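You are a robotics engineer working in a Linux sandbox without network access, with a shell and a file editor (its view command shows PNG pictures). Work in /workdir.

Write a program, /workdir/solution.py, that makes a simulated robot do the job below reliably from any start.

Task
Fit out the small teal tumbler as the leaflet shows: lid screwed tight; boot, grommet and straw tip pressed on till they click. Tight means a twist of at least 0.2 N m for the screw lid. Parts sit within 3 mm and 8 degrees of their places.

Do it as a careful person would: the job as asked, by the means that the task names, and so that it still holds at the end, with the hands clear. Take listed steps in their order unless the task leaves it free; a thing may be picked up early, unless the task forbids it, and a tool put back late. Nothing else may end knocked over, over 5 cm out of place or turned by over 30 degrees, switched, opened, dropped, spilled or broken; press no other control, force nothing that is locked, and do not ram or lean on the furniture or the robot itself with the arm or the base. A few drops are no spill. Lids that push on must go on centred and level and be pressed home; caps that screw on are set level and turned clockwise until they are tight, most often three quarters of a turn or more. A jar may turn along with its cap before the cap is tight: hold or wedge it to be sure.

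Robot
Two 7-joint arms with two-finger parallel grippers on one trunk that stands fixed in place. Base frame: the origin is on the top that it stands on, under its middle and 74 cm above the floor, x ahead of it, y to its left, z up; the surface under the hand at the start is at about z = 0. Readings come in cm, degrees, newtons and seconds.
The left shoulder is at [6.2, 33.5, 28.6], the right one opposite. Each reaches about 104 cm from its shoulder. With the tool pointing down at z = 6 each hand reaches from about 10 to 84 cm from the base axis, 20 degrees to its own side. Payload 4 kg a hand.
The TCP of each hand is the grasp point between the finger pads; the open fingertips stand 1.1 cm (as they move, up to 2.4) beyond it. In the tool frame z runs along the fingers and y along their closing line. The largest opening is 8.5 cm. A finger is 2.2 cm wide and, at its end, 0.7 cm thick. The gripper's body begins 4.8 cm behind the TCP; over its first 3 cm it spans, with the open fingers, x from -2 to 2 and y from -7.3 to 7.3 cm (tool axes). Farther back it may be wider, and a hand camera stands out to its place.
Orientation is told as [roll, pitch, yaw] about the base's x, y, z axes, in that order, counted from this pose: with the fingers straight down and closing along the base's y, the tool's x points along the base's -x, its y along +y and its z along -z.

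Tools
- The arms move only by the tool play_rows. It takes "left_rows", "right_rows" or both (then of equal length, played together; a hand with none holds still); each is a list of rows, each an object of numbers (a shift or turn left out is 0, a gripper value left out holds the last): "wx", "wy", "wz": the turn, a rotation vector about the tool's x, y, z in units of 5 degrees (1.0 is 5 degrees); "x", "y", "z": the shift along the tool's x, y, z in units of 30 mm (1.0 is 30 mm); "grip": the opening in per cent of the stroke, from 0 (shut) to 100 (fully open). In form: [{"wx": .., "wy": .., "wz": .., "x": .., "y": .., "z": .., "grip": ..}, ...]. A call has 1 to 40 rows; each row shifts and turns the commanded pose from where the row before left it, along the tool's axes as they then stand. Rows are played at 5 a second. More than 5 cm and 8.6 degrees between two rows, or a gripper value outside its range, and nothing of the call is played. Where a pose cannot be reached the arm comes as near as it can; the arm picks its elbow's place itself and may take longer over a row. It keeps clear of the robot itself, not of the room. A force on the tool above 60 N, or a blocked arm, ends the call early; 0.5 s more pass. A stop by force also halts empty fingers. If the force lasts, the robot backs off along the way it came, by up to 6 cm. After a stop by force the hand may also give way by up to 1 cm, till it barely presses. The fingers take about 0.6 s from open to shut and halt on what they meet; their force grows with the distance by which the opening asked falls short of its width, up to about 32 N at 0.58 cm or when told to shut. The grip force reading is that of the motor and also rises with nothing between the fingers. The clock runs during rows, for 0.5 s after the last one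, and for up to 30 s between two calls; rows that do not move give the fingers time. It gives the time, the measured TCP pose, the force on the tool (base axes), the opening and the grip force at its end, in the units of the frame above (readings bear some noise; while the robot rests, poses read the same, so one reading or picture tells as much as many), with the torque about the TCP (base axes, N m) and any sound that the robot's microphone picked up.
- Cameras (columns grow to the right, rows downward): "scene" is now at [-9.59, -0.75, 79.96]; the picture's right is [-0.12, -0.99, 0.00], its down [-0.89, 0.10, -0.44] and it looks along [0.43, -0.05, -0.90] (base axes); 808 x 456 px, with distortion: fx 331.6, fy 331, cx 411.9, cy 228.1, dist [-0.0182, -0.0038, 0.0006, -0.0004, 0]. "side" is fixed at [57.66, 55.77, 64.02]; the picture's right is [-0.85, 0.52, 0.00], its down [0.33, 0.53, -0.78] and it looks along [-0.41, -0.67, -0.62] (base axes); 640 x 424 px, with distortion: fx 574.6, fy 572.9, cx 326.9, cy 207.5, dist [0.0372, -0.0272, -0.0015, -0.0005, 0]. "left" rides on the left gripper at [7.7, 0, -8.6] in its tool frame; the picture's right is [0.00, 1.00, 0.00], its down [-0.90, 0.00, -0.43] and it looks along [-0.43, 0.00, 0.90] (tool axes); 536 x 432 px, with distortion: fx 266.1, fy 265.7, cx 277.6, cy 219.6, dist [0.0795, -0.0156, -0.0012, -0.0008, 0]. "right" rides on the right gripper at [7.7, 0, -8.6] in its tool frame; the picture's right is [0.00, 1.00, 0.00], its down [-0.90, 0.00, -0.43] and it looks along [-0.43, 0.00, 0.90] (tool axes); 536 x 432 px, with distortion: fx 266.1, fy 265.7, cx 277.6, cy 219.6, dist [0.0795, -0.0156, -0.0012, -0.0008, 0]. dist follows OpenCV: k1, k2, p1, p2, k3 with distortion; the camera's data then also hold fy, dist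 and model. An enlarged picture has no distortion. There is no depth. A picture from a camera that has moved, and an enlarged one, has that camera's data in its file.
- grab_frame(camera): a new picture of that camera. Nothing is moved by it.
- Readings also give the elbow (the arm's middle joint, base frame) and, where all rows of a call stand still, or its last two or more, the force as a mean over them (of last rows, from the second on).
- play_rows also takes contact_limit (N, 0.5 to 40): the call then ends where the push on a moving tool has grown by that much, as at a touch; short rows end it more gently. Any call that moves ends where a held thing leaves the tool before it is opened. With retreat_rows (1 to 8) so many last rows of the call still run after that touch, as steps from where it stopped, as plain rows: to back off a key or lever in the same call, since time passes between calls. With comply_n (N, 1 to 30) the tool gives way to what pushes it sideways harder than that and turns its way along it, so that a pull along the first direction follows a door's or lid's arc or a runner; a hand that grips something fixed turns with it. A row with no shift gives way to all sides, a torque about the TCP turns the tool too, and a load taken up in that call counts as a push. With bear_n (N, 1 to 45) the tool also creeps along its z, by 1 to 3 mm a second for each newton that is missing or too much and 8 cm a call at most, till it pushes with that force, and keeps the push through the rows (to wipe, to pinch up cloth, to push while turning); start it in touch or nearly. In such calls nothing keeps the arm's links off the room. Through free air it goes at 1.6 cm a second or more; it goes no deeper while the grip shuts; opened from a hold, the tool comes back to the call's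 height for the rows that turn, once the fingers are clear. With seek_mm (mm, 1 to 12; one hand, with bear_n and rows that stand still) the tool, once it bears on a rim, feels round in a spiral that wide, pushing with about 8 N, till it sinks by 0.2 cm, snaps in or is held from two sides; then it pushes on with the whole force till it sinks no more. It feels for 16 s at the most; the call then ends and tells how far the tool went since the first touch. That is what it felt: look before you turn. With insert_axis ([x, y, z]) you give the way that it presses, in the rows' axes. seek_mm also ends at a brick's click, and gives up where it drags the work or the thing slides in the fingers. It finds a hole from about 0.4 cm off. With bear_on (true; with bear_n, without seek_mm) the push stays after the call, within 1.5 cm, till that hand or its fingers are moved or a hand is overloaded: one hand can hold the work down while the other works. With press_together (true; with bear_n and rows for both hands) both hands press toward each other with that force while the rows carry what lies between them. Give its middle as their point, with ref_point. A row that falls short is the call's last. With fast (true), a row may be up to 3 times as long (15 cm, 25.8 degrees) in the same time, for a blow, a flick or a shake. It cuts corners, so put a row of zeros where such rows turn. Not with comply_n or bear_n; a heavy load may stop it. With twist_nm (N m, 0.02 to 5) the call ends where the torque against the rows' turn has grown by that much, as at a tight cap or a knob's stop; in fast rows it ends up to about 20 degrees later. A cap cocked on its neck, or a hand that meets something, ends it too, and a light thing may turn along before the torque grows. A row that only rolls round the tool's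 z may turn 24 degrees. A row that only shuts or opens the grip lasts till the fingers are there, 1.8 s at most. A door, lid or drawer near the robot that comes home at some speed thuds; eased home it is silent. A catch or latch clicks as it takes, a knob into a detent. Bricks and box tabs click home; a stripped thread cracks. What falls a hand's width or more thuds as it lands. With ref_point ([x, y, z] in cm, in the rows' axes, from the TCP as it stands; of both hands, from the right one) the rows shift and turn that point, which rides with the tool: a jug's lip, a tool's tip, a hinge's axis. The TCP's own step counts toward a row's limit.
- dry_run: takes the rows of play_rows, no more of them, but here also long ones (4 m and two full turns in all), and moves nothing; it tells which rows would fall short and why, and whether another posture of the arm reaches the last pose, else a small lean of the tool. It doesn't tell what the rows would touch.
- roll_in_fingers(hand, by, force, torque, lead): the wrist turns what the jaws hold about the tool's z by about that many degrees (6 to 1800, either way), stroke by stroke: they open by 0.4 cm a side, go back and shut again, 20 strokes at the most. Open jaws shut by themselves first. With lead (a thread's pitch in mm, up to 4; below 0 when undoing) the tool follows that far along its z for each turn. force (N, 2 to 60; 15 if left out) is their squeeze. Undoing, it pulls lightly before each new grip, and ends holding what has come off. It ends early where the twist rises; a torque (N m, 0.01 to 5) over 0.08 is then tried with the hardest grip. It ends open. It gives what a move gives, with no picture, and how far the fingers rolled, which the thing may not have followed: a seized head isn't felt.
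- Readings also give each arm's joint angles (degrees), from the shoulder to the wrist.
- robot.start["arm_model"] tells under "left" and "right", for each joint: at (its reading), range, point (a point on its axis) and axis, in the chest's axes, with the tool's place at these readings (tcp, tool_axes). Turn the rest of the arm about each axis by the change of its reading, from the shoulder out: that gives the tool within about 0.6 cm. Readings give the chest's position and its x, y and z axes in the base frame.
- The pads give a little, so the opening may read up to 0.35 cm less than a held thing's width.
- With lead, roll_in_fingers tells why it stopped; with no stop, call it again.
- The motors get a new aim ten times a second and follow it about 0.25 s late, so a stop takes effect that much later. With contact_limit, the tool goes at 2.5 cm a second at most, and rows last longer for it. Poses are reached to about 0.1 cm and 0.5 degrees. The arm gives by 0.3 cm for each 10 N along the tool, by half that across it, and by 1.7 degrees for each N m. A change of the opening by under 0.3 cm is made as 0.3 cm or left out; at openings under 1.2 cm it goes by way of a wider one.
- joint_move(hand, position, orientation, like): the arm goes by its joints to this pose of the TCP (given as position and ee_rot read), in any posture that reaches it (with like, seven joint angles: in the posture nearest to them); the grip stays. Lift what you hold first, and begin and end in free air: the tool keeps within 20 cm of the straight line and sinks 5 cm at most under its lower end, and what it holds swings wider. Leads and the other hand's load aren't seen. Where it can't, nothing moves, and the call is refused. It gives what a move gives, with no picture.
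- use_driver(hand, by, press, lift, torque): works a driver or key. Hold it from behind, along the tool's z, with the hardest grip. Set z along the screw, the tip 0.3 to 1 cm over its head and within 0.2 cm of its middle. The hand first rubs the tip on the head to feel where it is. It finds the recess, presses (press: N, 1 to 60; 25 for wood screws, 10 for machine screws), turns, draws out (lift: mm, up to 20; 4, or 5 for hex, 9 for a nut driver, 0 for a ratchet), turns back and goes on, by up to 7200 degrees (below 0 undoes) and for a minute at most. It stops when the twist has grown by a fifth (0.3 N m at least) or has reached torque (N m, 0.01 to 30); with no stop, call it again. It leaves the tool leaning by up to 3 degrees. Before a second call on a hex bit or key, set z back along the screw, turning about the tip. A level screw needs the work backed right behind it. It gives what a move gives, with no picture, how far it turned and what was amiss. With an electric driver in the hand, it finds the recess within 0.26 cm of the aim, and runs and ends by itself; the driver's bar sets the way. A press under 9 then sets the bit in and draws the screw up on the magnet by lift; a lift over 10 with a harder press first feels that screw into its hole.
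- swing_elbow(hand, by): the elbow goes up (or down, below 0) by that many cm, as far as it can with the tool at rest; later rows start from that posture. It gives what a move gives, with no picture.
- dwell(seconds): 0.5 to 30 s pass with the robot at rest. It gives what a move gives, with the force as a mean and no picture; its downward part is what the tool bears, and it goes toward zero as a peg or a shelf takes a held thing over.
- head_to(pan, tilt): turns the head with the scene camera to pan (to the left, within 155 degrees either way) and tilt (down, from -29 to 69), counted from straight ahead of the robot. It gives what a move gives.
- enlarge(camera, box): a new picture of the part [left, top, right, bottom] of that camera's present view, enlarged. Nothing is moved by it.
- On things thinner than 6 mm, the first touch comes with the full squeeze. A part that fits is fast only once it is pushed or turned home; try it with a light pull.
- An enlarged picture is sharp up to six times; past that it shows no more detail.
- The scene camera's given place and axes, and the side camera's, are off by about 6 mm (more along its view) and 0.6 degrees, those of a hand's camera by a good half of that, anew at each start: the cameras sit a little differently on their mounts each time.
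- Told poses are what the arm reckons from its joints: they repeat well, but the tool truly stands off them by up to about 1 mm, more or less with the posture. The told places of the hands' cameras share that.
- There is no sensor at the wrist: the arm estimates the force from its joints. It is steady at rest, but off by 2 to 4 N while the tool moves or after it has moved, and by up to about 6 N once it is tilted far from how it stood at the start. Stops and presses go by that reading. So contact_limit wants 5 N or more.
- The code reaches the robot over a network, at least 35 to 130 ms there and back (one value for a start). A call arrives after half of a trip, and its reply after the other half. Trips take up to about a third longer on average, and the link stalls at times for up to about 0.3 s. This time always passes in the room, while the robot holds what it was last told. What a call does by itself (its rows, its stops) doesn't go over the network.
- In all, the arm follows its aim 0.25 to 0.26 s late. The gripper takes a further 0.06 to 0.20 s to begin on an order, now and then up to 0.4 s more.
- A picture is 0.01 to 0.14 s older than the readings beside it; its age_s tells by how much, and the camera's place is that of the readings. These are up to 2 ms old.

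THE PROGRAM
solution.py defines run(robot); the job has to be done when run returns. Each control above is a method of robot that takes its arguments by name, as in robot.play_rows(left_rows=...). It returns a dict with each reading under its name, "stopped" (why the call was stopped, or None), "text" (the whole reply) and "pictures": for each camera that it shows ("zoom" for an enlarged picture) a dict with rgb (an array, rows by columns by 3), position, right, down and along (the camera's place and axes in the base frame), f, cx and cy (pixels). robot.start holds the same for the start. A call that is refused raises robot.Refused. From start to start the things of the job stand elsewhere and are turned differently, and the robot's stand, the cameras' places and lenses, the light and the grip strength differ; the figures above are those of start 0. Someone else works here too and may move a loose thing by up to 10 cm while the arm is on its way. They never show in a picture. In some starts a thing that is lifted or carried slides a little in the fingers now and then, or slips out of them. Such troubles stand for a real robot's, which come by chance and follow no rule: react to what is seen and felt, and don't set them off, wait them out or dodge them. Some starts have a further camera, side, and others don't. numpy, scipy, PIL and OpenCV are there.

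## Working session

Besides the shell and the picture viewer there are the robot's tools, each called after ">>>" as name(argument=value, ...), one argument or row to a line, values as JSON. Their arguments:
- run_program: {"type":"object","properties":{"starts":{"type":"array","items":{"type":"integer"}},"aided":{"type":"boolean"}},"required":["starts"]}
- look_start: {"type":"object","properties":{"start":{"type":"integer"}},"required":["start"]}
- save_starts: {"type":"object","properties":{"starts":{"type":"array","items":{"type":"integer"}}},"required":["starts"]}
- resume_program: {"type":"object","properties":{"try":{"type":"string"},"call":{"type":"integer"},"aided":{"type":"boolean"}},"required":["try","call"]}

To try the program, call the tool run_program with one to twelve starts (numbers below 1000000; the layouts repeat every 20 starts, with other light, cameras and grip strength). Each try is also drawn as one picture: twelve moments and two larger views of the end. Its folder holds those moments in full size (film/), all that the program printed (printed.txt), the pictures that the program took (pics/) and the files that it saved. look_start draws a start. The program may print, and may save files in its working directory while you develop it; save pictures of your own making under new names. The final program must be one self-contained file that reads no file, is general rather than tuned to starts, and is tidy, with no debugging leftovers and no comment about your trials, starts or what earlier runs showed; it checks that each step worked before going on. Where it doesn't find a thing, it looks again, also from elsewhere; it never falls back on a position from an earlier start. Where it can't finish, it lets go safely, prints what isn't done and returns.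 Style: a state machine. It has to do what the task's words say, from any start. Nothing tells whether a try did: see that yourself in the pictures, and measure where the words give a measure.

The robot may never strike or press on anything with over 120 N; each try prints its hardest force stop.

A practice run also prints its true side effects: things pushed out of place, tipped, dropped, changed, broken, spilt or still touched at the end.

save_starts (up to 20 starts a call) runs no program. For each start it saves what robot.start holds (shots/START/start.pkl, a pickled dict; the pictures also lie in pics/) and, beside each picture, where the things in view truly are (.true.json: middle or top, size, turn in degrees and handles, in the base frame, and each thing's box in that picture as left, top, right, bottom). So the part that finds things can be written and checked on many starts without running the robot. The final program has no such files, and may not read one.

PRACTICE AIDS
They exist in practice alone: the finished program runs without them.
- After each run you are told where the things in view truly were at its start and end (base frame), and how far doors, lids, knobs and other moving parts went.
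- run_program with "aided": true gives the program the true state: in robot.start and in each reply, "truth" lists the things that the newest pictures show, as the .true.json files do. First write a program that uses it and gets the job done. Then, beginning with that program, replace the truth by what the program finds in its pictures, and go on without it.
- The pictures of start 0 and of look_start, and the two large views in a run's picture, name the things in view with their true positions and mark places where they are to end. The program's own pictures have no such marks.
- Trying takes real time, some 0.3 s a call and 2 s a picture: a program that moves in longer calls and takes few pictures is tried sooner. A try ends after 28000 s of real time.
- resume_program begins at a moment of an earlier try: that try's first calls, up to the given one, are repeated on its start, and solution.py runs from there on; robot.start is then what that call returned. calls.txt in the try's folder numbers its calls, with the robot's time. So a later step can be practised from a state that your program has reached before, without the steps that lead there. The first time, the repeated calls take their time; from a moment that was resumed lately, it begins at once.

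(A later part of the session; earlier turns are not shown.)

>>> run_program(
  starts=[824,844,864,811,813,812,814,815,816,817,818,819],
)

```text
start 824: the program ran to its end; ended at 775 s after 491 calls; force stops 0; side effects: none; picture: runs/094_start824/film.png
truly, at the start (base frame, cm): silicone boot middle [24.0, -10.7, 1.3], turned -70.0 degrees; ring handle middle [23.5, 5.2, 5.9], turned -87.0 degrees; seal ring middle [23.5, 15.1, 2.9], turned -87.0 degrees; drinking straw middle [34.9, -33.9, 9.1], turned -85.0 degrees; daisy topper middle [23.6, -30.3, 3.2], turned -85.0 degrees; small teal tumbler middle [32.6, 11.7, 4.6], turned -78.0 degrees; screw lid middle [31.8, -19.8, 2.4], turned 68.0 degrees; straw grommet middle [25.7, -19.9, 0.8], turned -159.0 degrees; straw tip middle [24.0, -35.8, 3.9], turned -85.0 degrees; tumbler leaflet middle [53.2, -10.2, 13.3], turned -91.0 degrees; cup parts board middle [29.3, 9.1, 4.6], turned -87.0 degrees; lid parts board middle [29.5, -29.8, 1.7], turned -85.0 degrees; mica tub middle [61.5, -72.0, 3.5], turned -75.0 degrees
truly, at the end (base frame, cm): silicone boot middle [28.1, -7.5, 1.3], turned -148.0 degrees; ring handle middle [26.6, -7.8, 8.4], turned -167.0 degrees; seal ring middle [28.1, -7.5, 12.9], turned -146.0 degrees; drinking straw middle [28.1, -7.5, 10.1], turned 12.0 degrees; daisy topper middle [28.2, -7.5, 15.3], turned -48.0 degrees; small teal tumbler middle [28.1, -7.5, 6.8], turned -167.0 degrees; screw lid middle [28.1, -7.5, 12.8], turned -128.0 degrees; straw grommet middle [28.1, -7.5, 14.0], turned -136.0 degrees; straw tip middle [28.1, -7.5, 19.3], turned -150.0 degrees
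grommet: the left hand fell short: stopped in row 6 (left hand): the force on the tool changed by as much as was asked; the commanded pose now lies on the row's line, as far along as the tool got
The tumbler is fitted out.

start 844: the program ran to its end; ended at 773 s after 466 calls; force stops 0; side effects: none; picture: runs/094_start844/film.png
truly, at the start (base frame, cm): silicone boot middle [24.0, -10.7, 1.3], turned -70.0 degrees; ring handle middle [23.5, 5.2, 5.9], turned -87.0 degrees; seal ring middle [23.5, 15.1, 2.9], turned -87.0 degrees; drinking straw middle [34.9, -33.9, 9.1], turned -85.0 degrees; daisy topper middle [23.6, -30.3, 3.2], turned -85.0 degrees; small teal tumbler middle [32.6, 11.7, 4.6], turned -78.0 degrees; screw lid middle [31.8, -19.8, 2.4], turned 68.0 degrees; straw grommet middle [25.7, -19.9, 0.8], turned -159.0 degrees; straw tip middle [24.0, -35.8, 3.9], turned -85.0 degrees; tumbler leaflet middle [53.2, -10.2, 13.3], turned -91.0 degrees; cup parts board middle [29.3, 9.1, 4.6], turned -87.0 degrees; mica tub middle [61.5, -72.0, 3.5], turned -75.0 degrees; lid parts board middle [29.5, -29.8, 1.7], turned -85.0 degrees
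truly, at the end (base frame, cm): silicone boot middle [28.2, -7.7, 1.3], turned -105.0 degrees; ring handle middle [26.7, -7.9, 8.4], turned -167.0 degrees; seal ring middle [28.2, -7.7, 12.9], turned -147.0 degrees; drinking straw middle [28.2, -7.8, 10.1], turned -79.0 degrees; daisy topper middle [28.2, -7.6, 15.3], turned -107.0 degrees; small teal tumbler middle [28.2, -7.7, 6.8], turned -167.0 degrees; screw lid middle [28.2, -7.7, 12.8], turned -124.0 degrees; straw grommet middle [28.2, -7.7, 14.0], turned -158.0 degrees; straw tip middle [28.2, -7.5, 19.4], turned -20.0 degrees
The tumbler is fitted out.

start 864: the program ran to its end; ended at 752 s after 473 calls; force stops 0; side effects: none; picture: runs/094_start864/film.png
truly, at the start (base frame, cm): silicone boot middle [24.0, -10.7, 1.3], turned -70.0 degrees; ring handle middle [23.5, 5.2, 5.9], turned -87.0 degrees; seal ring middle [23.5, 15.1, 2.9], turned -87.0 degrees; drinking straw middle [34.9, -33.9, 9.1], turned -85.0 degrees; daisy topper middle [23.6, -30.3, 3.2], turned -85.0 degrees; small teal tumbler middle [32.6, 11.7, 4.6], turned -78.0 degrees; screw lid middle [31.8, -19.8, 2.4], turned 68.0 degrees; straw grommet middle [25.7, -19.9, 0.8], turned -159.0 degrees; straw tip middle [24.0, -35.8, 3.9], turned -85.0 degrees; tumbler leaflet middle [53.2, -10.2, 13.3], turned -91.0 degrees; mica tub middle [61.5, -72.0, 3.5], turned -75.0 degrees; cup parts board middle [29.3, 9.1, 4.6], turned -87.0 degrees; lid parts board middle [29.5, -29.8, 1.7], turned -85.0 degrees
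truly, at the end (base frame, cm): silicone boot middle [28.2, -7.7, 1.3], turned -105.0 degrees; ring handle middle [26.8, -8.0, 8.4], turned -169.0 degrees; seal ring middle [28.3, -7.7, 12.9], turned -148.0 degrees; drinking straw middle [28.2, -7.6, 10.1], turned -66.0 degrees; daisy topper middle [28.2, -7.7, 15.3], turned -49.0 degrees; small teal tumbler middle [28.2, -7.7, 6.8], turned -179.0 degrees; screw lid middle [28.2, -7.7, 12.8], turned -126.0 degrees; straw grommet middle [28.2, -7.7, 14.0], turned -155.0 degrees; straw tip middle [28.2, -7.8, 19.3], turned -120.0 degrees
The tumbler is fitted out.

start 811: the program ran to its end; ended at 910 s after 544 calls; force stops 0; side effects: none; picture: runs/094_start811/film.png
truly, at the start (base frame, cm): silicone boot middle [23.2, -6.4, 1.3], turned -63.0 degrees; ring handle middle [24.9, 8.0, 5.9], turned -79.0 degrees; seal ring middle [23.6, 17.8, 2.9], turned -79.0 degrees; drinking straw middle [30.2, -31.5, 9.1], turned -100.0 degrees; daisy topper middle [20.1, -25.3, 3.2], turned -100.0 degrees; small teal tumbler middle [36.8, 21.1, 4.6], turned -108.0 degrees; screw lid middle [33.9, -19.6, 2.8], turned -175.0 degrees; straw grommet middle [24.1, -15.6, 0.9], turned -32.0 degrees; straw tip middle [19.2, -30.7, 3.9], turned -100.0 degrees; tumbler leaflet middle [56.6, -5.5, 13.3], turned -91.0 degrees; mica tub middle [61.5, -67.0, 3.5], turned -75.0 degrees; cup parts board middle [30.2, 12.7, 4.6], turned -79.0 degrees; lid parts board middle [26.0, -26.3, 1.7], turned -100.0 degrees
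truly, at the end (base frame, cm): silicone boot middle [30.3, -3.8, 1.3], turned -129.0 degrees; ring handle middle [28.9, -4.0, 8.4], turned -169.0 degrees; seal ring middle [30.3, -3.7, 12.9], turned -99.0 degrees; drinking straw middle [30.3, -3.8, 10.1], turned 4.0 degrees; daisy topper middle [30.3, -3.8, 15.3], turned -109.0 degrees; small teal tumbler middle [30.3, -3.8, 6.8], turned -49.0 degrees; screw lid middle [30.3, -3.8, 12.8], turned 48.0 degrees; straw grommet middle [30.3, -3.8, 14.0], turned 23.0 degrees; straw tip middle [30.3, -3.8, 19.3], turned -116.0 degrees
boot: it has moved
grommet: the right arm was stopped: stopped (right hand): the held thing left the tool; the commanded pose is now the measured one
The tumbler is fitted out.

start 813: the program ran to its end; ended at 696 s after 430 calls; force stops 0; side effects: none; picture: runs/094_start813/film.png
truly, at the start (base frame, cm): silicone boot middle [23.0, -0.5, 1.3], turned -86.0 degrees; ring handle middle [25.4, 15.1, 5.9], turned -98.0 degrees; seal ring middle [27.3, 24.8, 2.9], turned -98.0 degrees; drinking straw middle [29.9, -26.0, 9.1], turned -106.0 degrees; daisy topper middle [20.6, -18.6, 3.2], turned -106.0 degrees; small teal tumbler middle [34.5, 16.4, 4.6], turned 143.0 degrees; screw lid middle [35.3, -20.6, 2.8], turned 114.0 degrees; straw grommet middle [22.1, -13.4, 2.0], turned -106.0 degrees; straw tip middle [19.1, -23.9, 3.9], turned -106.0 degrees; tumbler leaflet middle [55.6, 1.3, 13.3], turned -89.0 degrees; cup parts board middle [31.9, 17.9, 4.6], turned -98.0 degrees; lid parts board middle [26.4, -20.3, 1.7], turned -106.0 degrees; mica tub middle [61.5, -62.0, 3.5], turned -74.0 degrees
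truly, at the end (base frame, cm): silicone boot middle [23.0, -0.6, 1.3], turned -133.0 degrees; ring handle middle [21.6, -1.0, 8.4], turned -165.0 degrees; seal ring middle [23.1, -0.6, 12.9], turned -95.0 degrees; drinking straw middle [23.1, -0.7, 10.1], turned -2.0 degrees; daisy topper middle [23.0, -0.6, 15.3], turned -106.0 degrees; small teal tumbler middle [23.0, -0.6, 6.8], turned -180.0 degrees; screw lid middle [23.0, -0.6, 12.8], turned 42.0 degrees; straw grommet middle [23.0, -0.6, 14.0], turned -136.0 degrees; straw tip middle [23.0, -0.6, 19.4], turned -119.0 degrees
The tumbler is fitted out.

start 812: the program ran to its end; ended at 714 s after 440 calls; force stops 0; side effects: none; picture: runs/094_start812/film.png
truly, at the start (base frame, cm): silicone boot middle [24.6, -0.7, 1.3], turned -91.0 degrees; ring handle middle [27.2, 12.4, 5.9], turned -65.0 degrees; seal ring middle [23.4, 21.6, 2.9], turned -65.0 degrees; drinking straw middle [29.2, -25.1, 9.1], turned -116.0 degrees; daisy topper middle [21.3, -16.2, 3.2], turned -116.0 degrees; small teal tumbler middle [35.5, 13.7, 4.6], turned -55.0 degrees; screw lid middle [35.2, -19.8, 2.8], turned -122.0 degrees; straw grommet middle [31.1, -9.8, 0.9], turned 31.0 degrees; straw tip middle [18.8, -21.1, 3.9], turned -116.0 degrees; tumbler leaflet middle [56.8, -0.9, 13.3], turned -91.0 degrees; cup parts board middle [31.1, 18.3, 4.6], turned -65.0 degrees; lid parts board middle [26.7, -18.8, 1.7], turned -116.0 degrees
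truly, at the end (base frame, cm): silicone boot middle [24.6, -1.0, 1.3], turned -136.0 degrees; ring handle middle [23.2, -1.4, 8.4], turned -164.0 degrees; seal ring middle [24.7, -1.0, 12.9], turned -60.0 degrees; drinking straw middle [24.7, -1.0, 10.1], turned -12.0 degrees; daisy topper middle [24.6, -1.1, 15.3], turned -105.0 degrees; small teal tumbler middle [24.6, -1.0, 6.8], turned -163.0 degrees; screw lid middle [24.6, -1.0, 12.8], turned 120.0 degrees; straw grommet middle [24.6, -1.0, 14.0], turned 89.0 degrees; straw tip middle [24.7, -1.0, 19.3], turned -155.0 degrees
The tumbler is fitted out.

start 814: the program ran to its end; ended at 743 s after 442 calls; force stops 0; side effects: none; picture: runs/094_start814/film.png
truly, at the start (base frame, cm): silicone boot middle [17.1, 11.8, 1.3], turned -70.0 degrees; ring handle middle [18.1, 27.8, 5.9], turned -90.0 degrees; seal ring middle [18.6, 37.7, 2.9], turned -90.0 degrees; drinking straw middle [26.0, -14.2, 9.1], turned -106.0 degrees; daisy topper middle [16.7, -6.8, 3.2], turned -106.0 degrees; small teal tumbler middle [31.1, 26.4, 4.6], turned -61.0 degrees; screw lid middle [30.0, -8.8, 2.8], turned -33.0 degrees; straw grommet middle [18.2, -1.5, 2.0], turned -106.0 degrees; straw tip middle [15.1, -12.1, 3.9], turned -106.0 degrees; tumbler leaflet middle [50.3, 10.4, 13.3], turned -88.0 degrees; lid parts board middle [22.4, -8.5, 1.7], turned -106.0 degrees; mica tub middle [57.5, 65.0, 3.5], turned -104.0 degrees; cup parts board middle [24.1, 31.4, 4.6], turned -90.0 degrees; mica tub middle [55.5, 73.0, 3.5], turned -106.0 degrees
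truly, at the end (base frame, cm): silicone boot middle [17.6, 11.5, 1.3], turned -119.0 degrees; ring handle middle [16.2, 10.9, 8.4], turned -154.0 degrees; seal ring middle [17.6, 11.5, 12.9], turned -81.0 degrees; drinking straw middle [17.6, 11.6, 10.1], turned -153.0 degrees; daisy topper middle [17.6, 11.5, 15.3], turned -34.0 degrees; small teal tumbler middle [17.6, 11.5, 6.8], turned -139.0 degrees; screw lid middle [17.6, 11.5, 12.8], turned 173.0 degrees; straw grommet middle [17.6, 11.5, 14.0], turned -77.0 degrees; straw tip middle [17.6, 11.5, 19.3], turned -152.0 degrees
The tumbler is fitted out.

start 815: the program ran to its end; ended at 757 s after 488 calls; force stops 0; side effects: none; picture: runs/094_start815/film.png
truly, at the start (base frame, cm): silicone boot middle [23.5, 1.7, 1.3], turned -112.0 degrees; ring handle middle [26.7, 14.2, 5.9], turned -82.0 degrees; seal ring middle [25.8, 24.1, 2.9], turned -82.0 degrees; drinking straw middle [33.8, -23.5, 9.1], turned -94.0 degrees; daisy topper middle [23.2, -18.2, 3.2], turned -94.0 degrees; small teal tumbler middle [36.1, 19.7, 4.6], turned 91.0 degrees; screw lid middle [36.2, -11.9, 2.8], turned 176.0 degrees; straw grommet middle [22.9, -5.7, 0.8], turned 177.0 degrees; straw tip middle [22.8, -23.7, 3.9], turned -94.0 degrees; tumbler leaflet middle [56.0, -0.6, 13.3], turned -89.0 degrees; cup parts board middle [32.1, 18.7, 4.6], turned -82.0 degrees; lid parts board middle [29.2, -18.6, 1.7], turned -94.0 degrees
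truly, at the end (base frame, cm): silicone boot middle [33.2, 3.3, 1.3], turned -131.0 degrees; ring handle middle [31.8, 3.2, 8.4], turned -176.0 degrees; seal ring middle [33.3, 3.3, 12.9], turned -129.0 degrees; drinking straw middle [33.3, 3.2, 10.1], turned -122.0 degrees; daisy topper middle [33.2, 3.3, 15.3], turned -115.0 degrees; small teal tumbler middle [33.2, 3.3, 6.8], turned 162.0 degrees; screw lid middle [33.2, 3.3, 12.8], turned 22.0 degrees; straw grommet middle [33.2, 3.3, 14.0], turned 28.0 degrees; straw tip middle [33.2, 3.3, 19.3], turned -70.0 degrees
The tumbler is fitted out.

start 816: the program ran to its end; ended at 732 s after 434 calls; force stops 0; side effects: none; picture: runs/094_start816/film.png
truly, at the start (base frame, cm): silicone boot middle [25.0, -3.6, 1.3], turned -81.0 degrees; ring handle middle [22.5, 20.0, 5.9], turned -117.0 degrees; seal ring middle [27.4, 28.6, 2.9], turned -117.0 degrees; drinking straw middle [33.2, -23.3, 9.1], turned -89.0 degrees; daisy topper middle [22.2, -19.0, 3.2], turned -89.0 degrees; small teal tumbler middle [33.3, 14.3, 4.6], turned -22.0 degrees; screw lid middle [34.2, -11.9, 2.8], turned 17.0 degrees; straw grommet middle [22.1, -13.5, 2.0], turned -89.0 degrees; straw tip middle [22.3, -24.5, 3.9], turned -89.0 degrees; tumbler leaflet middle [56.4, -4.3, 13.3], turned -92.0 degrees; cup parts board middle [29.5, 20.6, 4.6], turned -117.0 degrees; mica tub middle [61.5, -62.0, 3.5], turned -74.0 degrees; lid parts board middle [28.2, -18.9, 1.7], turned -89.0 degrees
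truly, at the end (base frame, cm): silicone boot middle [25.4, -3.7, 1.3], turned -127.0 degrees; ring handle middle [24.0, -4.1, 8.4], turned -165.0 degrees; seal ring middle [25.3, -3.7, 12.9], turned 155.0 degrees; drinking straw middle [25.4, -3.5, 10.1], turned -93.0 degrees; daisy topper middle [25.4, -3.7, 15.3], turned -104.0 degrees; small teal tumbler middle [25.4, -3.7, 6.8], turned -15.0 degrees; screw lid middle [25.4, -3.7, 12.8], turned -118.0 degrees; straw grommet middle [25.4, -3.7, 14.0], turned -105.0 degrees; straw tip middle [25.4, -3.7, 19.3], turned -57.0 degrees
The tumbler is fitted out.

start 817: the program ran to its end; ended at 687 s after 429 calls; force stops 0; side effects: none; picture: runs/094_start817/film.png
truly, at the start (base frame, cm): silicone boot middle [29.3, -2.1, 1.3], turned -122.0 degrees; ring handle middle [27.8, 13.0, 5.9], turned -82.0 degrees; seal ring middle [26.9, 22.9, 2.9], turned -82.0 degrees; drinking straw middle [40.0, -23.5, 9.1], turned -82.0 degrees; daisy topper middle [28.5, -20.6, 3.2], turned -82.0 degrees; small teal tumbler middle [42.7, 11.1, 4.6], turned 29.0 degrees; screw lid middle [35.3, -24.4, 2.8], turned -87.0 degrees; straw grommet middle [27.7, -15.1, 2.0], turned -82.0 degrees; straw tip middle [29.2, -26.0, 3.9], turned -82.0 degrees; tumbler leaflet middle [61.9, 1.8, 13.3], turned -90.0 degrees; cup parts board middle [33.3, 17.5, 4.6], turned -82.0 degrees; mica tub middle [66.5, -62.0, 3.5], turned -75.0 degrees; lid parts board middle [34.4, -19.7, 1.7], turned -82.0 degrees
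truly, at the end (base frame, cm): silicone boot middle [29.5, -2.3, 1.3], turned -166.0 degrees; ring handle middle [28.1, -2.7, 8.4], turned -165.0 degrees; seal ring middle [29.4, -2.3, 12.9], turned -94.0 degrees; drinking straw middle [29.5, -2.3, 10.1], turned -52.0 degrees; daisy topper middle [29.4, -2.4, 15.3], turned -104.0 degrees; small teal tumbler middle [29.5, -2.3, 6.8], turned -131.0 degrees; screw lid middle [29.5, -2.3, 12.8], turned 156.0 degrees; straw grommet middle [29.5, -2.3, 14.0], turned -91.0 degrees; straw tip middle [29.5, -2.3, 19.3], turned -49.0 degrees
The tumbler is fitted out.

start 818: the program ran to its end; ended at 988 s after 573 calls; force stops 0; side effects: none; picture: runs/094_start818/film.png
truly, at the start (base frame, cm): silicone boot middle [30.8, -1.5, 1.3], turned -94.0 degrees; ring handle middle [31.5, 11.0, 5.9], turned -86.0 degrees; seal ring middle [31.3, 20.9, 2.9], turned -86.0 degrees; drinking straw middle [35.6, -28.8, 9.1], turned -105.0 degrees; daisy topper middle [26.2, -21.6, 3.2], turned -105.0 degrees; small teal tumbler middle [41.3, 12.0, 4.6], turned -70.0 degrees; screw lid middle [34.7, -17.6, 2.8], turned 107.0 degrees; straw grommet middle [27.7, -16.3, 2.0], turned -105.0 degrees; straw tip middle [24.7, -26.9, 3.9], turned -105.0 degrees; tumbler leaflet middle [60.8, -6.3, 13.3], turned -91.0 degrees; lid parts board middle [32.0, -23.2, 1.7], turned -105.0 degrees; cup parts board middle [37.2, 15.1, 4.6], turned -86.0 degrees
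truly, at the end (base frame, cm): silicone boot middle [31.3, -1.7, 1.3], turned -148.0 degrees; ring handle middle [29.9, -2.2, 8.4], turned -158.0 degrees; seal ring middle [31.3, -1.7, 12.9], turned -91.0 degrees; drinking straw middle [31.3, -1.7, 10.1], turned -91.0 degrees; daisy topper middle [31.4, -1.7, 15.3], turned -98.0 degrees; small teal tumbler middle [31.3, -1.7, 6.8], turned -172.0 degrees; screw lid middle [31.3, -1.7, 12.8], turned -21.0 degrees; straw grommet middle [31.3, -1.7, 14.0], turned -59.0 degrees; straw tip middle [31.3, -1.7, 19.3], turned -92.0 degrees
handle: it slipped out of the fingers
handle: it slipped out of the fingers
handle: it is not seen in its place
handle: it is not seen in its place
seal: the right hand fell short: stopped in row 7 (right hand): the held thing left the tool; the commanded pose is now the measured one
The tumbler is fitted out.

start 819: the program ran to its end; ended at 648 s after 415 calls; force stops 0; side effects: none; picture: runs/094_start819/film.png
truly, at the start (base frame, cm): silicone boot middle [25.6, -1.2, 1.3], turned -61.0 degrees; ring handle middle [21.0, 18.7, 5.9], turned -102.0 degrees; seal ring middle [23.6, 28.3, 2.9], turned -102.0 degrees; drinking straw middle [34.3, -23.5, 9.1], turned -89.0 degrees; daisy topper middle [23.2, -19.2, 3.2], turned -89.0 degrees; small teal tumbler middle [33.9, 14.5, 4.6], turned -57.0 degrees; screw lid middle [31.6, -11.9, 2.8], turned 166.0 degrees; straw grommet middle [23.1, -13.7, 2.0], turned -89.0 degrees; straw tip middle [23.3, -24.7, 3.9], turned -89.0 degrees; tumbler leaflet middle [54.3, 1.4, 13.3], turned -84.0 degrees; cup parts board middle [27.6, 21.1, 4.6], turned -102.0 degrees; mica tub middle [61.5, -62.0,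 3.5], turned -74.0 degrees; lid parts board middle [29.2, -19.1, 1.7], turned -89.0 degrees
truly, at the end (base frame, cm): silicone boot middle [26.1, -1.1, 1.3], turned -109.0 degrees; ring handle middle [24.7, -1.4, 8.4], turned -168.0 degrees; seal ring middle [26.1, -1.1, 12.9], turned 168.0 degrees; drinking straw middle [26.1, -1.1, 10.1], turned -104.0 degrees; daisy topper middle [26.1, -1.1, 15.3], turned -48.0 degrees; small teal tumbler middle [26.1, -1.1, 6.8], turned -4.0 degrees; screw lid middle [26.1, -1.1, 12.8], turned 74.0 degrees; straw grommet middle [26.1, -1.1, 14.0], turned -74.0 degrees; straw tip middle [26.1, -1.1, 19.4], turned -56.0 degrees
The tumbler is fitted out.
```

>>> run_program(
  starts=[820,821,822,823,825,826,827,828,829,830,61204,73313],
)

```text
start 820: the program ran to its end; ended at 706 s after 429 calls; force stops 0; side effects: none; picture: runs/095_start820/film.png
truly, at the start (base frame, cm): silicone boot middle [21.5, -1.5, 1.3], turned -82.0 degrees; ring handle middle [23.3, 15.6, 5.9], turned -69.0 degrees; seal ring middle [20.2, 25.0, 2.9], turned -69.0 degrees; drinking straw middle [32.9, -24.4, 9.1], turned -108.0 degrees; daisy topper middle [23.8, -16.8, 3.2], turned -108.0 degrees; small teal tumbler middle [35.5, 17.6, 4.6], turned -57.0 degrees; screw lid middle [32.1, -15.8, 2.8], turned -73.0 degrees; straw grommet middle [25.5, -11.6, 2.0], turned -108.0 degrees; straw tip middle [22.1, -22.1, 3.9], turned -108.0 degrees; tumbler leaflet middle [54.3, -0.3, 13.3], turned -91.0 degrees; cup parts board middle [27.6, 21.1, 4.6], turned -69.0 degrees; lid parts board middle [29.5, -18.6, 1.7], turned -108.0 degrees; mica tub middle [61.5, -62.0, 3.5], turned -74.0 degrees
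truly, at the end (base frame, cm): silicone boot middle [21.7, -1.8, 1.3], turned -128.0 degrees; ring handle middle [20.3, -2.2, 8.4], turned -167.0 degrees; seal ring middle [21.8, -1.9, 12.9], turned -100.0 degrees; drinking straw middle [21.8, -1.8, 10.1], turned -17.0 degrees; daisy topper middle [21.7, -1.8, 15.3], turned -107.0 degrees; small teal tumbler middle [21.7, -1.8, 6.8], turned -174.0 degrees; screw lid middle [21.7, -1.8, 12.8], turned -150.0 degrees; straw grommet middle [21.7, -1.8, 14.0], turned -119.0 degrees; straw tip middle [21.8, -1.8, 19.4], turned -95.0 degrees
The tumbler is fitted out.

start 821: the program ran to its end; ended at 746 s after 469 calls; force stops 0; side effects: none; picture: runs/095_start821/film.png
truly, at the start (base frame, cm): silicone boot middle [25.3, 5.5, 1.3], turned -111.0 degrees; ring handle middle [24.3, 23.9, 5.9], turned -94.0 degrees; seal ring middle [25.5, 33.7, 2.9], turned -94.0 degrees; drinking straw middle [29.7, -18.3, 9.1], turned -106.0 degrees; daisy topper middle [20.4, -10.9, 3.2], turned -106.0 degrees; small teal tumbler middle [38.4, 32.6, 4.6], turned -98.0 degrees; screw lid middle [28.3, -9.7, 2.8], turned -141.0 degrees; straw grommet middle [21.9, -5.6, 2.0], turned -106.0 degrees; straw tip middle [18.9, -16.2, 3.9], turned -106.0 degrees; tumbler leaflet middle [54.2, 3.1, 13.3], turned -93.0 degrees; lid parts board middle [26.2, -12.6, 1.7], turned -106.0 degrees; cup parts board middle [30.5, 27.1, 4.6], turned -94.0 degrees
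truly, at the end (base frame, cm): silicone boot middle [25.6, 6.0, 1.3], turned -159.0 degrees; ring handle middle [24.2, 5.7, 8.4], turned -171.0 degrees; seal ring middle [25.6, 6.0, 12.9], turned 160.0 degrees; drinking straw middle [25.7, 5.9, 10.1], turned -30.0 degrees; daisy topper middle [25.6, 6.0, 15.3], turned -112.0 degrees; small teal tumbler middle [25.6, 6.0, 6.8], turned 26.0 degrees; screw lid middle [25.6, 6.0, 12.8], turned 35.0 degrees; straw grommet middle [25.6, 6.0, 14.0], turned -136.0 degrees; straw tip middle [25.6, 6.0, 19.3], turned -79.0 degrees
tumbler: it slipped out of the fingers
The tumbler is fitted out.

start 822: the program ran to its end; ended at 1178 s after 692 calls; force stops 0; side effects: none; picture: runs/095_start822/film.png
truly, at the start (base frame, cm): silicone boot middle [27.3, -13.4, 1.3], turned -86.0 degrees; ring handle middle [26.4, 9.2, 5.9], turned -98.0 degrees; seal ring middle [28.3, 19.0, 2.9], turned -98.0 degrees; drinking straw middle [39.5, -34.4, 9.1], turned -87.0 degrees; daisy topper middle [28.3, -30.6, 3.2], turned -87.0 degrees; small teal tumbler middle [40.0, 1.9, 4.6], turned -100.0 degrees; screw lid middle [36.7, -21.4, 2.8], turned -123.0 degrees; straw grommet middle [27.9, -25.1, 2.0], turned -87.0 degrees; straw tip middle [28.6, -36.1, 3.9], turned -87.0 degrees; tumbler leaflet middle [59.0, -11.0, 13.3], turned -90.0 degrees; mica tub middle [66.5, -72.0, 3.5], turned -74.0 degrees; lid parts board middle [34.2, -30.2, 1.7], turned -87.0 degrees; cup parts board middle [32.9, 12.0, 4.6], turned -98.0 degrees; purple t-shirt middle [15.1, -79.0, 2.8], its own corners (two of the hem, then the upper outer ends) [[13.3, -85.3, 0.2], [22.0, -82.4, 0.2], [24.7, -79.4, 0.1],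 [6.9, -83.4, 0.1]], the middle of its top edge [17.2, -69.0, 0.2], 20% lying open
truly, at the end (base frame, cm): silicone boot middle [23.7, -9.6, 1.3], turned -158.0 degrees; ring handle middle [22.7, -10.6, 8.4], turned -137.0 degrees; seal ring middle [23.7, -9.6, 12.9], turned -34.0 degrees; drinking straw middle [23.7, -9.6, 10.1], turned -8.0 degrees; daisy topper middle [23.8, -9.6, 15.3], turned -77.0 degrees; small teal tumbler middle [23.7, -9.6, 6.8], turned 0.0 degrees; screw lid middle [23.7, -9.6, 12.8], turned 119.0 degrees; straw grommet middle [23.7, -9.6, 14.0], turned -75.0 degrees; straw tip middle [23.7, -9.6, 19.3], turned -21.0 degrees
boot: it lies elsewhere
handle: the right hand fell short: stopped in row 5 (right hand): the held thing left the tool; the commanded pose is now the measured one
handle: it lies elsewhere
handle: it lies elsewhere
seal: the left arm was stopped: stopped (left hand): the held thing left the tool; the commanded pose is now the measured one
seal: it is not seen in its place
seal: it is not seen in its place
seal: no hand can take it where it lies
The tumbler is fitted out.

start 823: the program ran to its end; ended at 1240 s after 690 calls; force stops 0; side effects: none; picture: runs/095_start823/film.png
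truly, at the start (base frame, cm): silicone boot middle [18.8, -4.2, 1.3], turned -89.0 degrees; ring handle middle [20.4, 12.2, 5.9], turned -86.0 degrees; seal ring middle [20.2, 22.1, 2.9], turned -86.0 degrees; drinking straw middle [28.6, -28.1, 9.1], turned -106.0 degrees; daisy topper middle [19.2, -20.9, 3.2], turned -106.0 degrees; small teal tumbler middle [35.3, 10.7, 4.6], turned -6.0 degrees; screw lid middle [36.0, -15.7, 2.2], turned -9.0 degrees; straw grommet middle [20.7, -15.6, 2.0], turned -106.0 degrees; straw tip middle [17.7, -26.2, 3.9], turned -106.0 degrees; tumbler leaflet middle [51.0, -2.1, 13.3], turned -92.0 degrees; mica tub middle [56.5, -67.0, 3.5], turned -75.0 degrees; cup parts board middle [26.1, 16.2, 4.6], turned -86.0 degrees; lid parts board middle [25.0, -22.5, 1.7], turned -106.0 degrees
truly, at the end (base frame, cm): silicone boot middle [18.8, -4.4, 1.3], turned -135.0 degrees; ring handle middle [17.6, -5.1, 8.4], turned -150.0 degrees; seal ring middle [18.8, -4.4, 12.9], turned -35.0 degrees; drinking straw middle [18.9, -4.3, 10.1], turned -76.0 degrees; daisy topper middle [18.8, -4.4, 15.3], turned -151.0 degrees; small teal tumbler middle [18.8, -4.4, 6.8], turned 135.0 degrees; screw lid middle [18.8, -4.4, 12.8], turned -170.0 degrees; straw grommet middle [18.8, -4.4, 14.0], turned -89.0 degrees; straw tip middle [18.8, -4.4, 19.3], turned -161.0 degrees
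boot: it is not where it was seen
boot: no hand can take it where it lies
boot: no hand can get at it
handle: the left arm was stopped: stopped (left hand): the held thing left the tool; the commanded pose is now the measured one
handle: it is not where it was seen
seal: the right arm was stopped: stopped (right hand): the held thing left the tool; the commanded pose is now the measured one
seal: it is not where it was seen
The tumbler is fitted out.

start 825: the program ran to its end; ended at 717 s after 465 calls; force stops 0; side effects: none; picture: runs/095_start825/film.png
truly, at the start (base frame, cm): silicone boot middle [23.6, -3.1, 1.3], turned -78.0 degrees; ring handle middle [22.9, 13.4, 5.9], turned -89.0 degrees; seal ring middle [23.1, 23.3, 2.9], turned -89.0 degrees; drinking straw middle [32.5, -26.0, 9.1], turned -98.0 degrees; daisy topper middle [22.2, -20.0, 3.2], turned -98.0 degrees; small teal tumbler middle [32.0, 22.1, 4.6], turned -40.0 degrees; screw lid middle [34.2, -13.4, 2.8], turned 58.0 degrees; straw grommet middle [23.0, -14.5, 2.0], turned -98.0 degrees; straw tip middle [21.4, -25.4, 3.9], turned -98.0 degrees; tumbler leaflet middle [53.7, -3.3, 13.3], turned -85.0 degrees; mica tub middle [61.5, -62.0, 3.5], turned -74.0 degrees; lid parts board middle [28.2, -20.8, 1.7], turned -98.0 degrees; cup parts board middle [28.8, 17.2, 4.6], turned -89.0 degrees
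truly, at the end (base frame, cm): silicone boot middle [24.1, -2.4, 1.3], turned -124.0 degrees; ring handle middle [22.6, -2.8, 8.4], turned -167.0 degrees; seal ring middle [24.1, -2.4, 12.9], turned -92.0 degrees; drinking straw middle [24.1, -2.4, 10.1], turned -107.0 degrees; daisy topper middle [24.1, -2.5, 15.3], turned -106.0 degrees; small teal tumbler middle [24.1, -2.4, 6.8], turned -167.0 degrees; screw lid middle [24.1, -2.4, 12.8], turned -3.0 degrees; straw grommet middle [24.1, -2.4, 14.0], turned -104.0 degrees; straw tip middle [24.1, -2.4, 19.4], turned -73.0 degrees
lid: it has moved
The tumbler is fitted out.

start 826: the program ran to its end; ended at 734 s after 452 calls; force stops 0; side effects: none; picture: runs/095_start826/film.png
truly, at the start (base frame, cm): silicone boot middle [21.7, -7.6, 1.3], turned -69.0 degrees; ring handle middle [23.1, 10.5, 5.9], turned -80.0 degrees; seal ring middle [21.8, 20.4, 2.9], turned -80.0 degrees; drinking straw middle [33.7, -30.0, 9.1], turned -89.0 degrees; daisy topper middle [22.6, -25.8, 3.2], turned -89.0 degrees; small teal tumbler middle [33.4, 12.0, 4.6], turned 23.0 degrees; screw lid middle [30.1, -22.4, 2.8], turned -62.0 degrees; straw grommet middle [22.5, -20.3, 2.0], turned -89.0 degrees; straw tip middle [22.7, -31.3, 3.9], turned -89.0 degrees; tumbler leaflet middle [52.8, -10.6, 13.3], turned -90.0 degrees; mica tub middle [61.5, -67.0, 3.5], turned -74.0 degrees; lid parts board middle [28.6, -25.6, 1.7], turned -89.0 degrees
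truly, at the end (base frame, cm): silicone boot middle [22.1, -8.0, 1.3], turned -115.0 degrees; ring handle middle [20.7, -8.7, 8.4], turned -152.0 degrees; seal ring middle [22.1, -7.9, 12.9], turned -66.0 degrees; drinking straw middle [22.0, -8.0, 10.1], turned -71.0 degrees; daisy topper middle [22.1, -8.0, 15.3], turned -93.0 degrees; small teal tumbler middle [22.1, -8.0, 6.8], turned 178.0 degrees; screw lid middle [22.1, -8.0, 12.8], turned 160.0 degrees; straw grommet middle [22.1, -8.0, 14.0], turned -90.0 degrees; straw tip middle [22.1, -8.0, 19.3], turned -128.0 degrees
tip: the tumbler is not where it was
The tumbler is fitted out.

start 827: the program ran to its end; ended at 732 s after 442 calls; force stops 0; side effects: none; picture: runs/095_start827/film.png
truly, at the start (base frame, cm): silicone boot middle [21.5, -4.1, 1.3], turned -84.0 degrees; ring handle middle [23.2, 8.9, 5.9], turned -87.0 degrees; seal ring middle [23.2, 18.9, 2.9], turned -87.0 degrees; drinking straw middle [34.7, -29.7, 9.1], turned -88.0 degrees; daisy topper middle [23.5, -25.7, 3.2], turned -88.0 degrees; small teal tumbler middle [32.5, 17.9, 4.6], turned -16.0 degrees; screw lid middle [31.5, -20.5, 2.8], turned 105.0 degrees; straw grommet middle [23.3, -20.2, 2.0], turned -88.0 degrees; straw tip middle [23.7, -31.2, 3.9], turned -88.0 degrees; tumbler leaflet middle [54.4, -15.0, 13.3], turned -96.0 degrees; lid parts board middle [29.5, -25.4, 1.7], turned -88.0 degrees; cup parts board middle [29.0, 12.9, 4.6], turned -87.0 degrees; mica tub middle [61.5, -67.0, 3.5], turned -74.0 degrees
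truly, at the end (base frame, cm): silicone boot middle [21.7, -4.0, 1.3], turned -130.0 degrees; ring handle middle [20.3, -4.4, 8.4], turned -165.0 degrees; seal ring middle [21.7, -4.0, 12.9], turned -159.0 degrees; drinking straw middle [21.7, -3.9, 10.1], turned 2.0 degrees; daisy topper middle [21.7, -4.1, 15.3], turned -105.0 degrees; small teal tumbler middle [21.7, -4.0, 6.8], turned 15.0 degrees; screw lid middle [21.7, -4.0, 12.8], turned 34.0 degrees; straw grommet middle [21.7, -4.0, 14.0], turned -75.0 degrees; straw tip middle [21.7, -4.1, 19.3], turned -54.0 degrees
The tumbler is fitted out.

start 828: the program ran to its end; ended at 863 s after 520 calls; force stops 0; side effects: none; picture: runs/095_start828/film.png
truly, at the start (base frame, cm): silicone boot middle [22.8, 0.7, 1.3], turned -91.0 degrees; ring handle middle [22.0, 18.0, 5.9], turned -97.0 degrees; seal ring middle [23.7, 27.8, 2.9], turned -97.0 degrees; drinking straw middle [31.3, -25.1, 9.1], turned -95.0 degrees; daisy topper middle [20.7, -19.6, 3.2], turned -95.0 degrees; small teal tumbler middle [37.3, 25.7, 4.6], turned -107.0 degrees; screw lid middle [33.7, -20.4, 2.8], turned 173.0 degrees; straw grommet middle [22.6, -9.8, 1.0], turned -62.0 degrees; straw tip middle [20.2, -25.1, 3.9], turned -95.0 degrees; tumbler leaflet middle [53.1, -4.6, 13.3], turned -88.0 degrees; lid parts board middle [26.7, -20.1, 1.7], turned -95.0 degrees; cup parts board middle [28.4, 20.9, 4.6], turned -97.0 degrees
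truly, at the end (base frame, cm): silicone boot middle [26.7, 2.0, 1.3], turned -130.0 degrees; ring handle middle [25.3, 1.6, 8.4], turned -167.0 degrees; seal ring middle [26.7, 2.0, 12.9], turned 158.0 degrees; drinking straw middle [26.8, 2.1, 10.1], turned -48.0 degrees; daisy topper middle [26.7, 2.0, 15.2], turned -47.0 degrees; small teal tumbler middle [26.7, 2.0, 6.8], turned 12.0 degrees; screw lid middle [26.7, 2.0, 12.8], turned 80.0 degrees; straw grommet middle [26.7, 2.0, 13.9], turned -75.0 degrees; straw tip middle [26.7, 1.9, 19.4], turned -150.0 degrees
grommet: it has moved
The tumbler is fitted out.

start 829: the program ran to its end; ended at 737 s after 468 calls; force stops 0; side effects: none; picture: runs/095_start829/film.png
truly, at the start (base frame, cm): silicone boot middle [26.7, -0.7, 1.3], turned -74.0 degrees; ring handle middle [26.1, 17.6, 5.9], turned -97.0 degrees; seal ring middle [27.8, 27.4, 2.9], turned -97.0 degrees; drinking straw middle [35.9, -27.0, 9.1], turned -101.0 degrees; daisy topper middle [25.9, -20.5, 3.2], turned -101.0 degrees; small teal tumbler middle [37.3, 16.2, 4.6], turned -46.0 degrees; screw lid middle [40.2, -20.9, 2.8], turned 122.0 degrees; straw grommet middle [26.9, -15.1, 2.0], turned -101.0 degrees; straw tip middle [24.9, -25.9, 3.9], turned -101.0 degrees; tumbler leaflet middle [61.5, 12.9, 13.3], turned -92.0 degrees; cup parts board middle [32.5, 20.5, 4.6], turned -97.0 degrees; lid parts board middle [31.8, -21.6, 1.7], turned -101.0 degrees; mica tub middle [66.5, -62.0, 3.5], turned -75.0 degrees
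truly, at the end (base frame, cm): silicone boot middle [27.0, -0.7, 1.3], turned -117.0 degrees; ring handle middle [25.6, -1.1, 8.4], turned -165.0 degrees; seal ring middle [27.1, -0.7, 12.9], turned -96.0 degrees; drinking straw middle [27.0, -0.6, 10.1], turned -116.0 degrees; daisy topper middle [27.0, -0.7, 15.3], turned -104.0 degrees; small teal tumbler middle [27.0, -0.7, 6.8], turned -176.0 degrees; screw lid middle [27.0, -0.7, 12.8], turned 62.0 degrees; straw grommet middle [27.0, -0.7, 14.0], turned -84.0 degrees; straw tip middle [27.0, -0.7, 19.4], turned -61.0 degrees
The tumbler is fitted out.

start 830: the program ran to its end; ended at 743 s after 480 calls; force stops 0; side effects: none; picture: runs/095_start830/film.png
truly, at the start (base frame, cm): silicone boot middle [26.8, -1.9, 1.3], turned -110.0 degrees; ring handle middle [27.4, 15.8, 5.9], turned -73.0 degrees; seal ring middle [25.0, 25.5, 2.9], turned -73.0 degrees; drinking straw middle [34.9, -27.5, 9.1], turned -104.0 degrees; daisy topper middle [25.3, -20.5, 3.2], turned -104.0 degrees; small teal tumbler middle [34.7, 22.2, 4.6], turned -177.0 degrees; screw lid middle [35.1, -17.4, 2.8], turned 74.0 degrees; straw grommet middle [26.6, -15.1, 2.0], turned -104.0 degrees; straw tip middle [24.0, -25.8, 3.9], turned -104.0 degrees; lid parts board middle [31.1, -21.9, 1.7], turned -104.0 degrees; tumbler leaflet middle [59.3, -9.8, 13.3], turned -83.0 degrees; cup parts board middle [32.0, 21.1, 4.6], turned -73.0 degrees; mica tub middle [66.5, -62.0, 3.5], turned -74.0 degrees
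truly, at the end (base frame, cm): silicone boot middle [26.7, -1.7, 1.3], turned -155.0 degrees; ring handle middle [25.2, -2.1, 8.4], turned -163.0 degrees; seal ring middle [26.6, -1.6, 12.9], turned -73.0 degrees; drinking straw middle [26.8, -1.6, 10.1], turned -123.0 degrees; daisy topper middle [26.7, -1.7, 15.3], turned -104.0 degrees; small teal tumbler middle [26.7, -1.7, 6.8], turned -163.0 degrees; screw lid middle [26.7, -1.7, 12.8], turned -29.0 degrees; straw grommet middle [26.7, -1.7, 14.0], turned -76.0 degrees; straw tip middle [26.6, -1.7, 19.4], turned -144.0 degrees
grommet: it sits askew
grommet: it sits askew
The tumbler is fitted out.

start 61204: the program ran to its end; ended at 709 s after 462 calls; force stops 0; side effects: none; picture: runs/095_start61204/film.png
truly, at the start (base frame, cm): silicone boot middle [24.0, -10.7, 1.3], turned -70.0 degrees; ring handle middle [23.5, 5.2, 5.9], turned -87.0 degrees; seal ring middle [23.5, 15.1, 2.9], turned -87.0 degrees; drinking straw middle [34.9, -33.9, 9.1], turned -85.0 degrees; daisy topper middle [23.6, -30.3, 3.2], turned -85.0 degrees; small teal tumbler middle [32.6, 11.7, 4.6], turned -78.0 degrees; screw lid middle [31.8, -19.8, 2.4], turned 68.0 degrees; straw grommet middle [25.7, -19.9, 0.8], turned -159.0 degrees; straw tip middle [24.0, -35.8, 3.9], turned -85.0 degrees; tumbler leaflet middle [53.2, -10.2, 13.3], turned -91.0 degrees; mica tub middle [61.5, -72.0, 3.5], turned -75.0 degrees; cup parts board middle [29.3, 9.1, 4.6], turned -87.0 degrees
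truly, at the end (base frame, cm): silicone boot middle [28.2, -7.4, 1.3], turned -143.0 degrees; ring handle middle [26.8, -7.8, 8.4], turned -166.0 degrees; seal ring middle [28.2, -7.4, 12.9], turned -131.0 degrees; drinking straw middle [28.1, -7.3, 10.1], turned 5.0 degrees; daisy topper middle [28.2, -7.4, 15.3], turned -45.0 degrees; small teal tumbler middle [28.2, -7.4, 6.8], turned -171.0 degrees; screw lid middle [28.2, -7.4, 12.8], turned -52.0 degrees; straw grommet middle [28.2, -7.4, 14.0], turned -152.0 degrees; straw tip middle [28.2, -7.4, 19.3], turned -106.0 degrees
tumbler: it lies elsewhere
The tumbler is fitted out.

start 73313: the program ran to its end; ended at 725 s after 432 calls; force stops 0; side effects: none; picture: runs/095_start73313/film.png
truly, at the start (base frame, cm): silicone boot middle [23.0, -0.5, 1.3], turned -86.0 degrees; ring handle middle [25.4, 15.1, 5.9], turned -98.0 degrees; seal ring middle [27.3, 24.8, 2.9], turned -98.0 degrees; drinking straw middle [29.9, -26.0, 9.1], turned -106.0 degrees; daisy topper middle [20.6, -18.6, 3.2], turned -106.0 degrees; small teal tumbler middle [34.5, 16.4, 4.6], turned 143.0 degrees; screw lid middle [35.3, -20.6, 2.8], turned 114.0 degrees; straw grommet middle [22.1, -13.4, 2.0], turned -106.0 degrees; straw tip middle [19.1, -23.9, 3.9], turned -106.0 degrees; tumbler leaflet middle [55.6, 1.3, 13.3], turned -89.0 degrees; cup parts board middle [31.9, 17.9, 4.6], turned -98.0 degrees; mica tub middle [61.5, -62.0, 3.5], turned -74.0 degrees; lid parts board middle [26.4, -20.3, 1.7], turned -106.0 degrees
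truly, at the end (base frame, cm): silicone boot middle [22.9, -0.6, 1.3], turned -134.0 degrees; ring handle middle [21.5, -0.9, 8.4], turned -167.0 degrees; seal ring middle [22.9, -0.6, 12.9], turned -100.0 degrees; drinking straw middle [22.9, -0.6, 10.1], turned 0.0 degrees; daisy topper middle [22.9, -0.7, 15.3], turned -106.0 degrees; small teal tumbler middle [22.9, -0.6, 6.8], turned -136.0 degrees; screw lid middle [22.9, -0.6, 12.8], turned -8.0 degrees; straw grommet middle [22.9, -0.6, 14.0], turned -134.0 degrees; straw tip middle [22.9, -0.6, 19.4], turned -136.0 degrees
The tumbler is fitted out.
```

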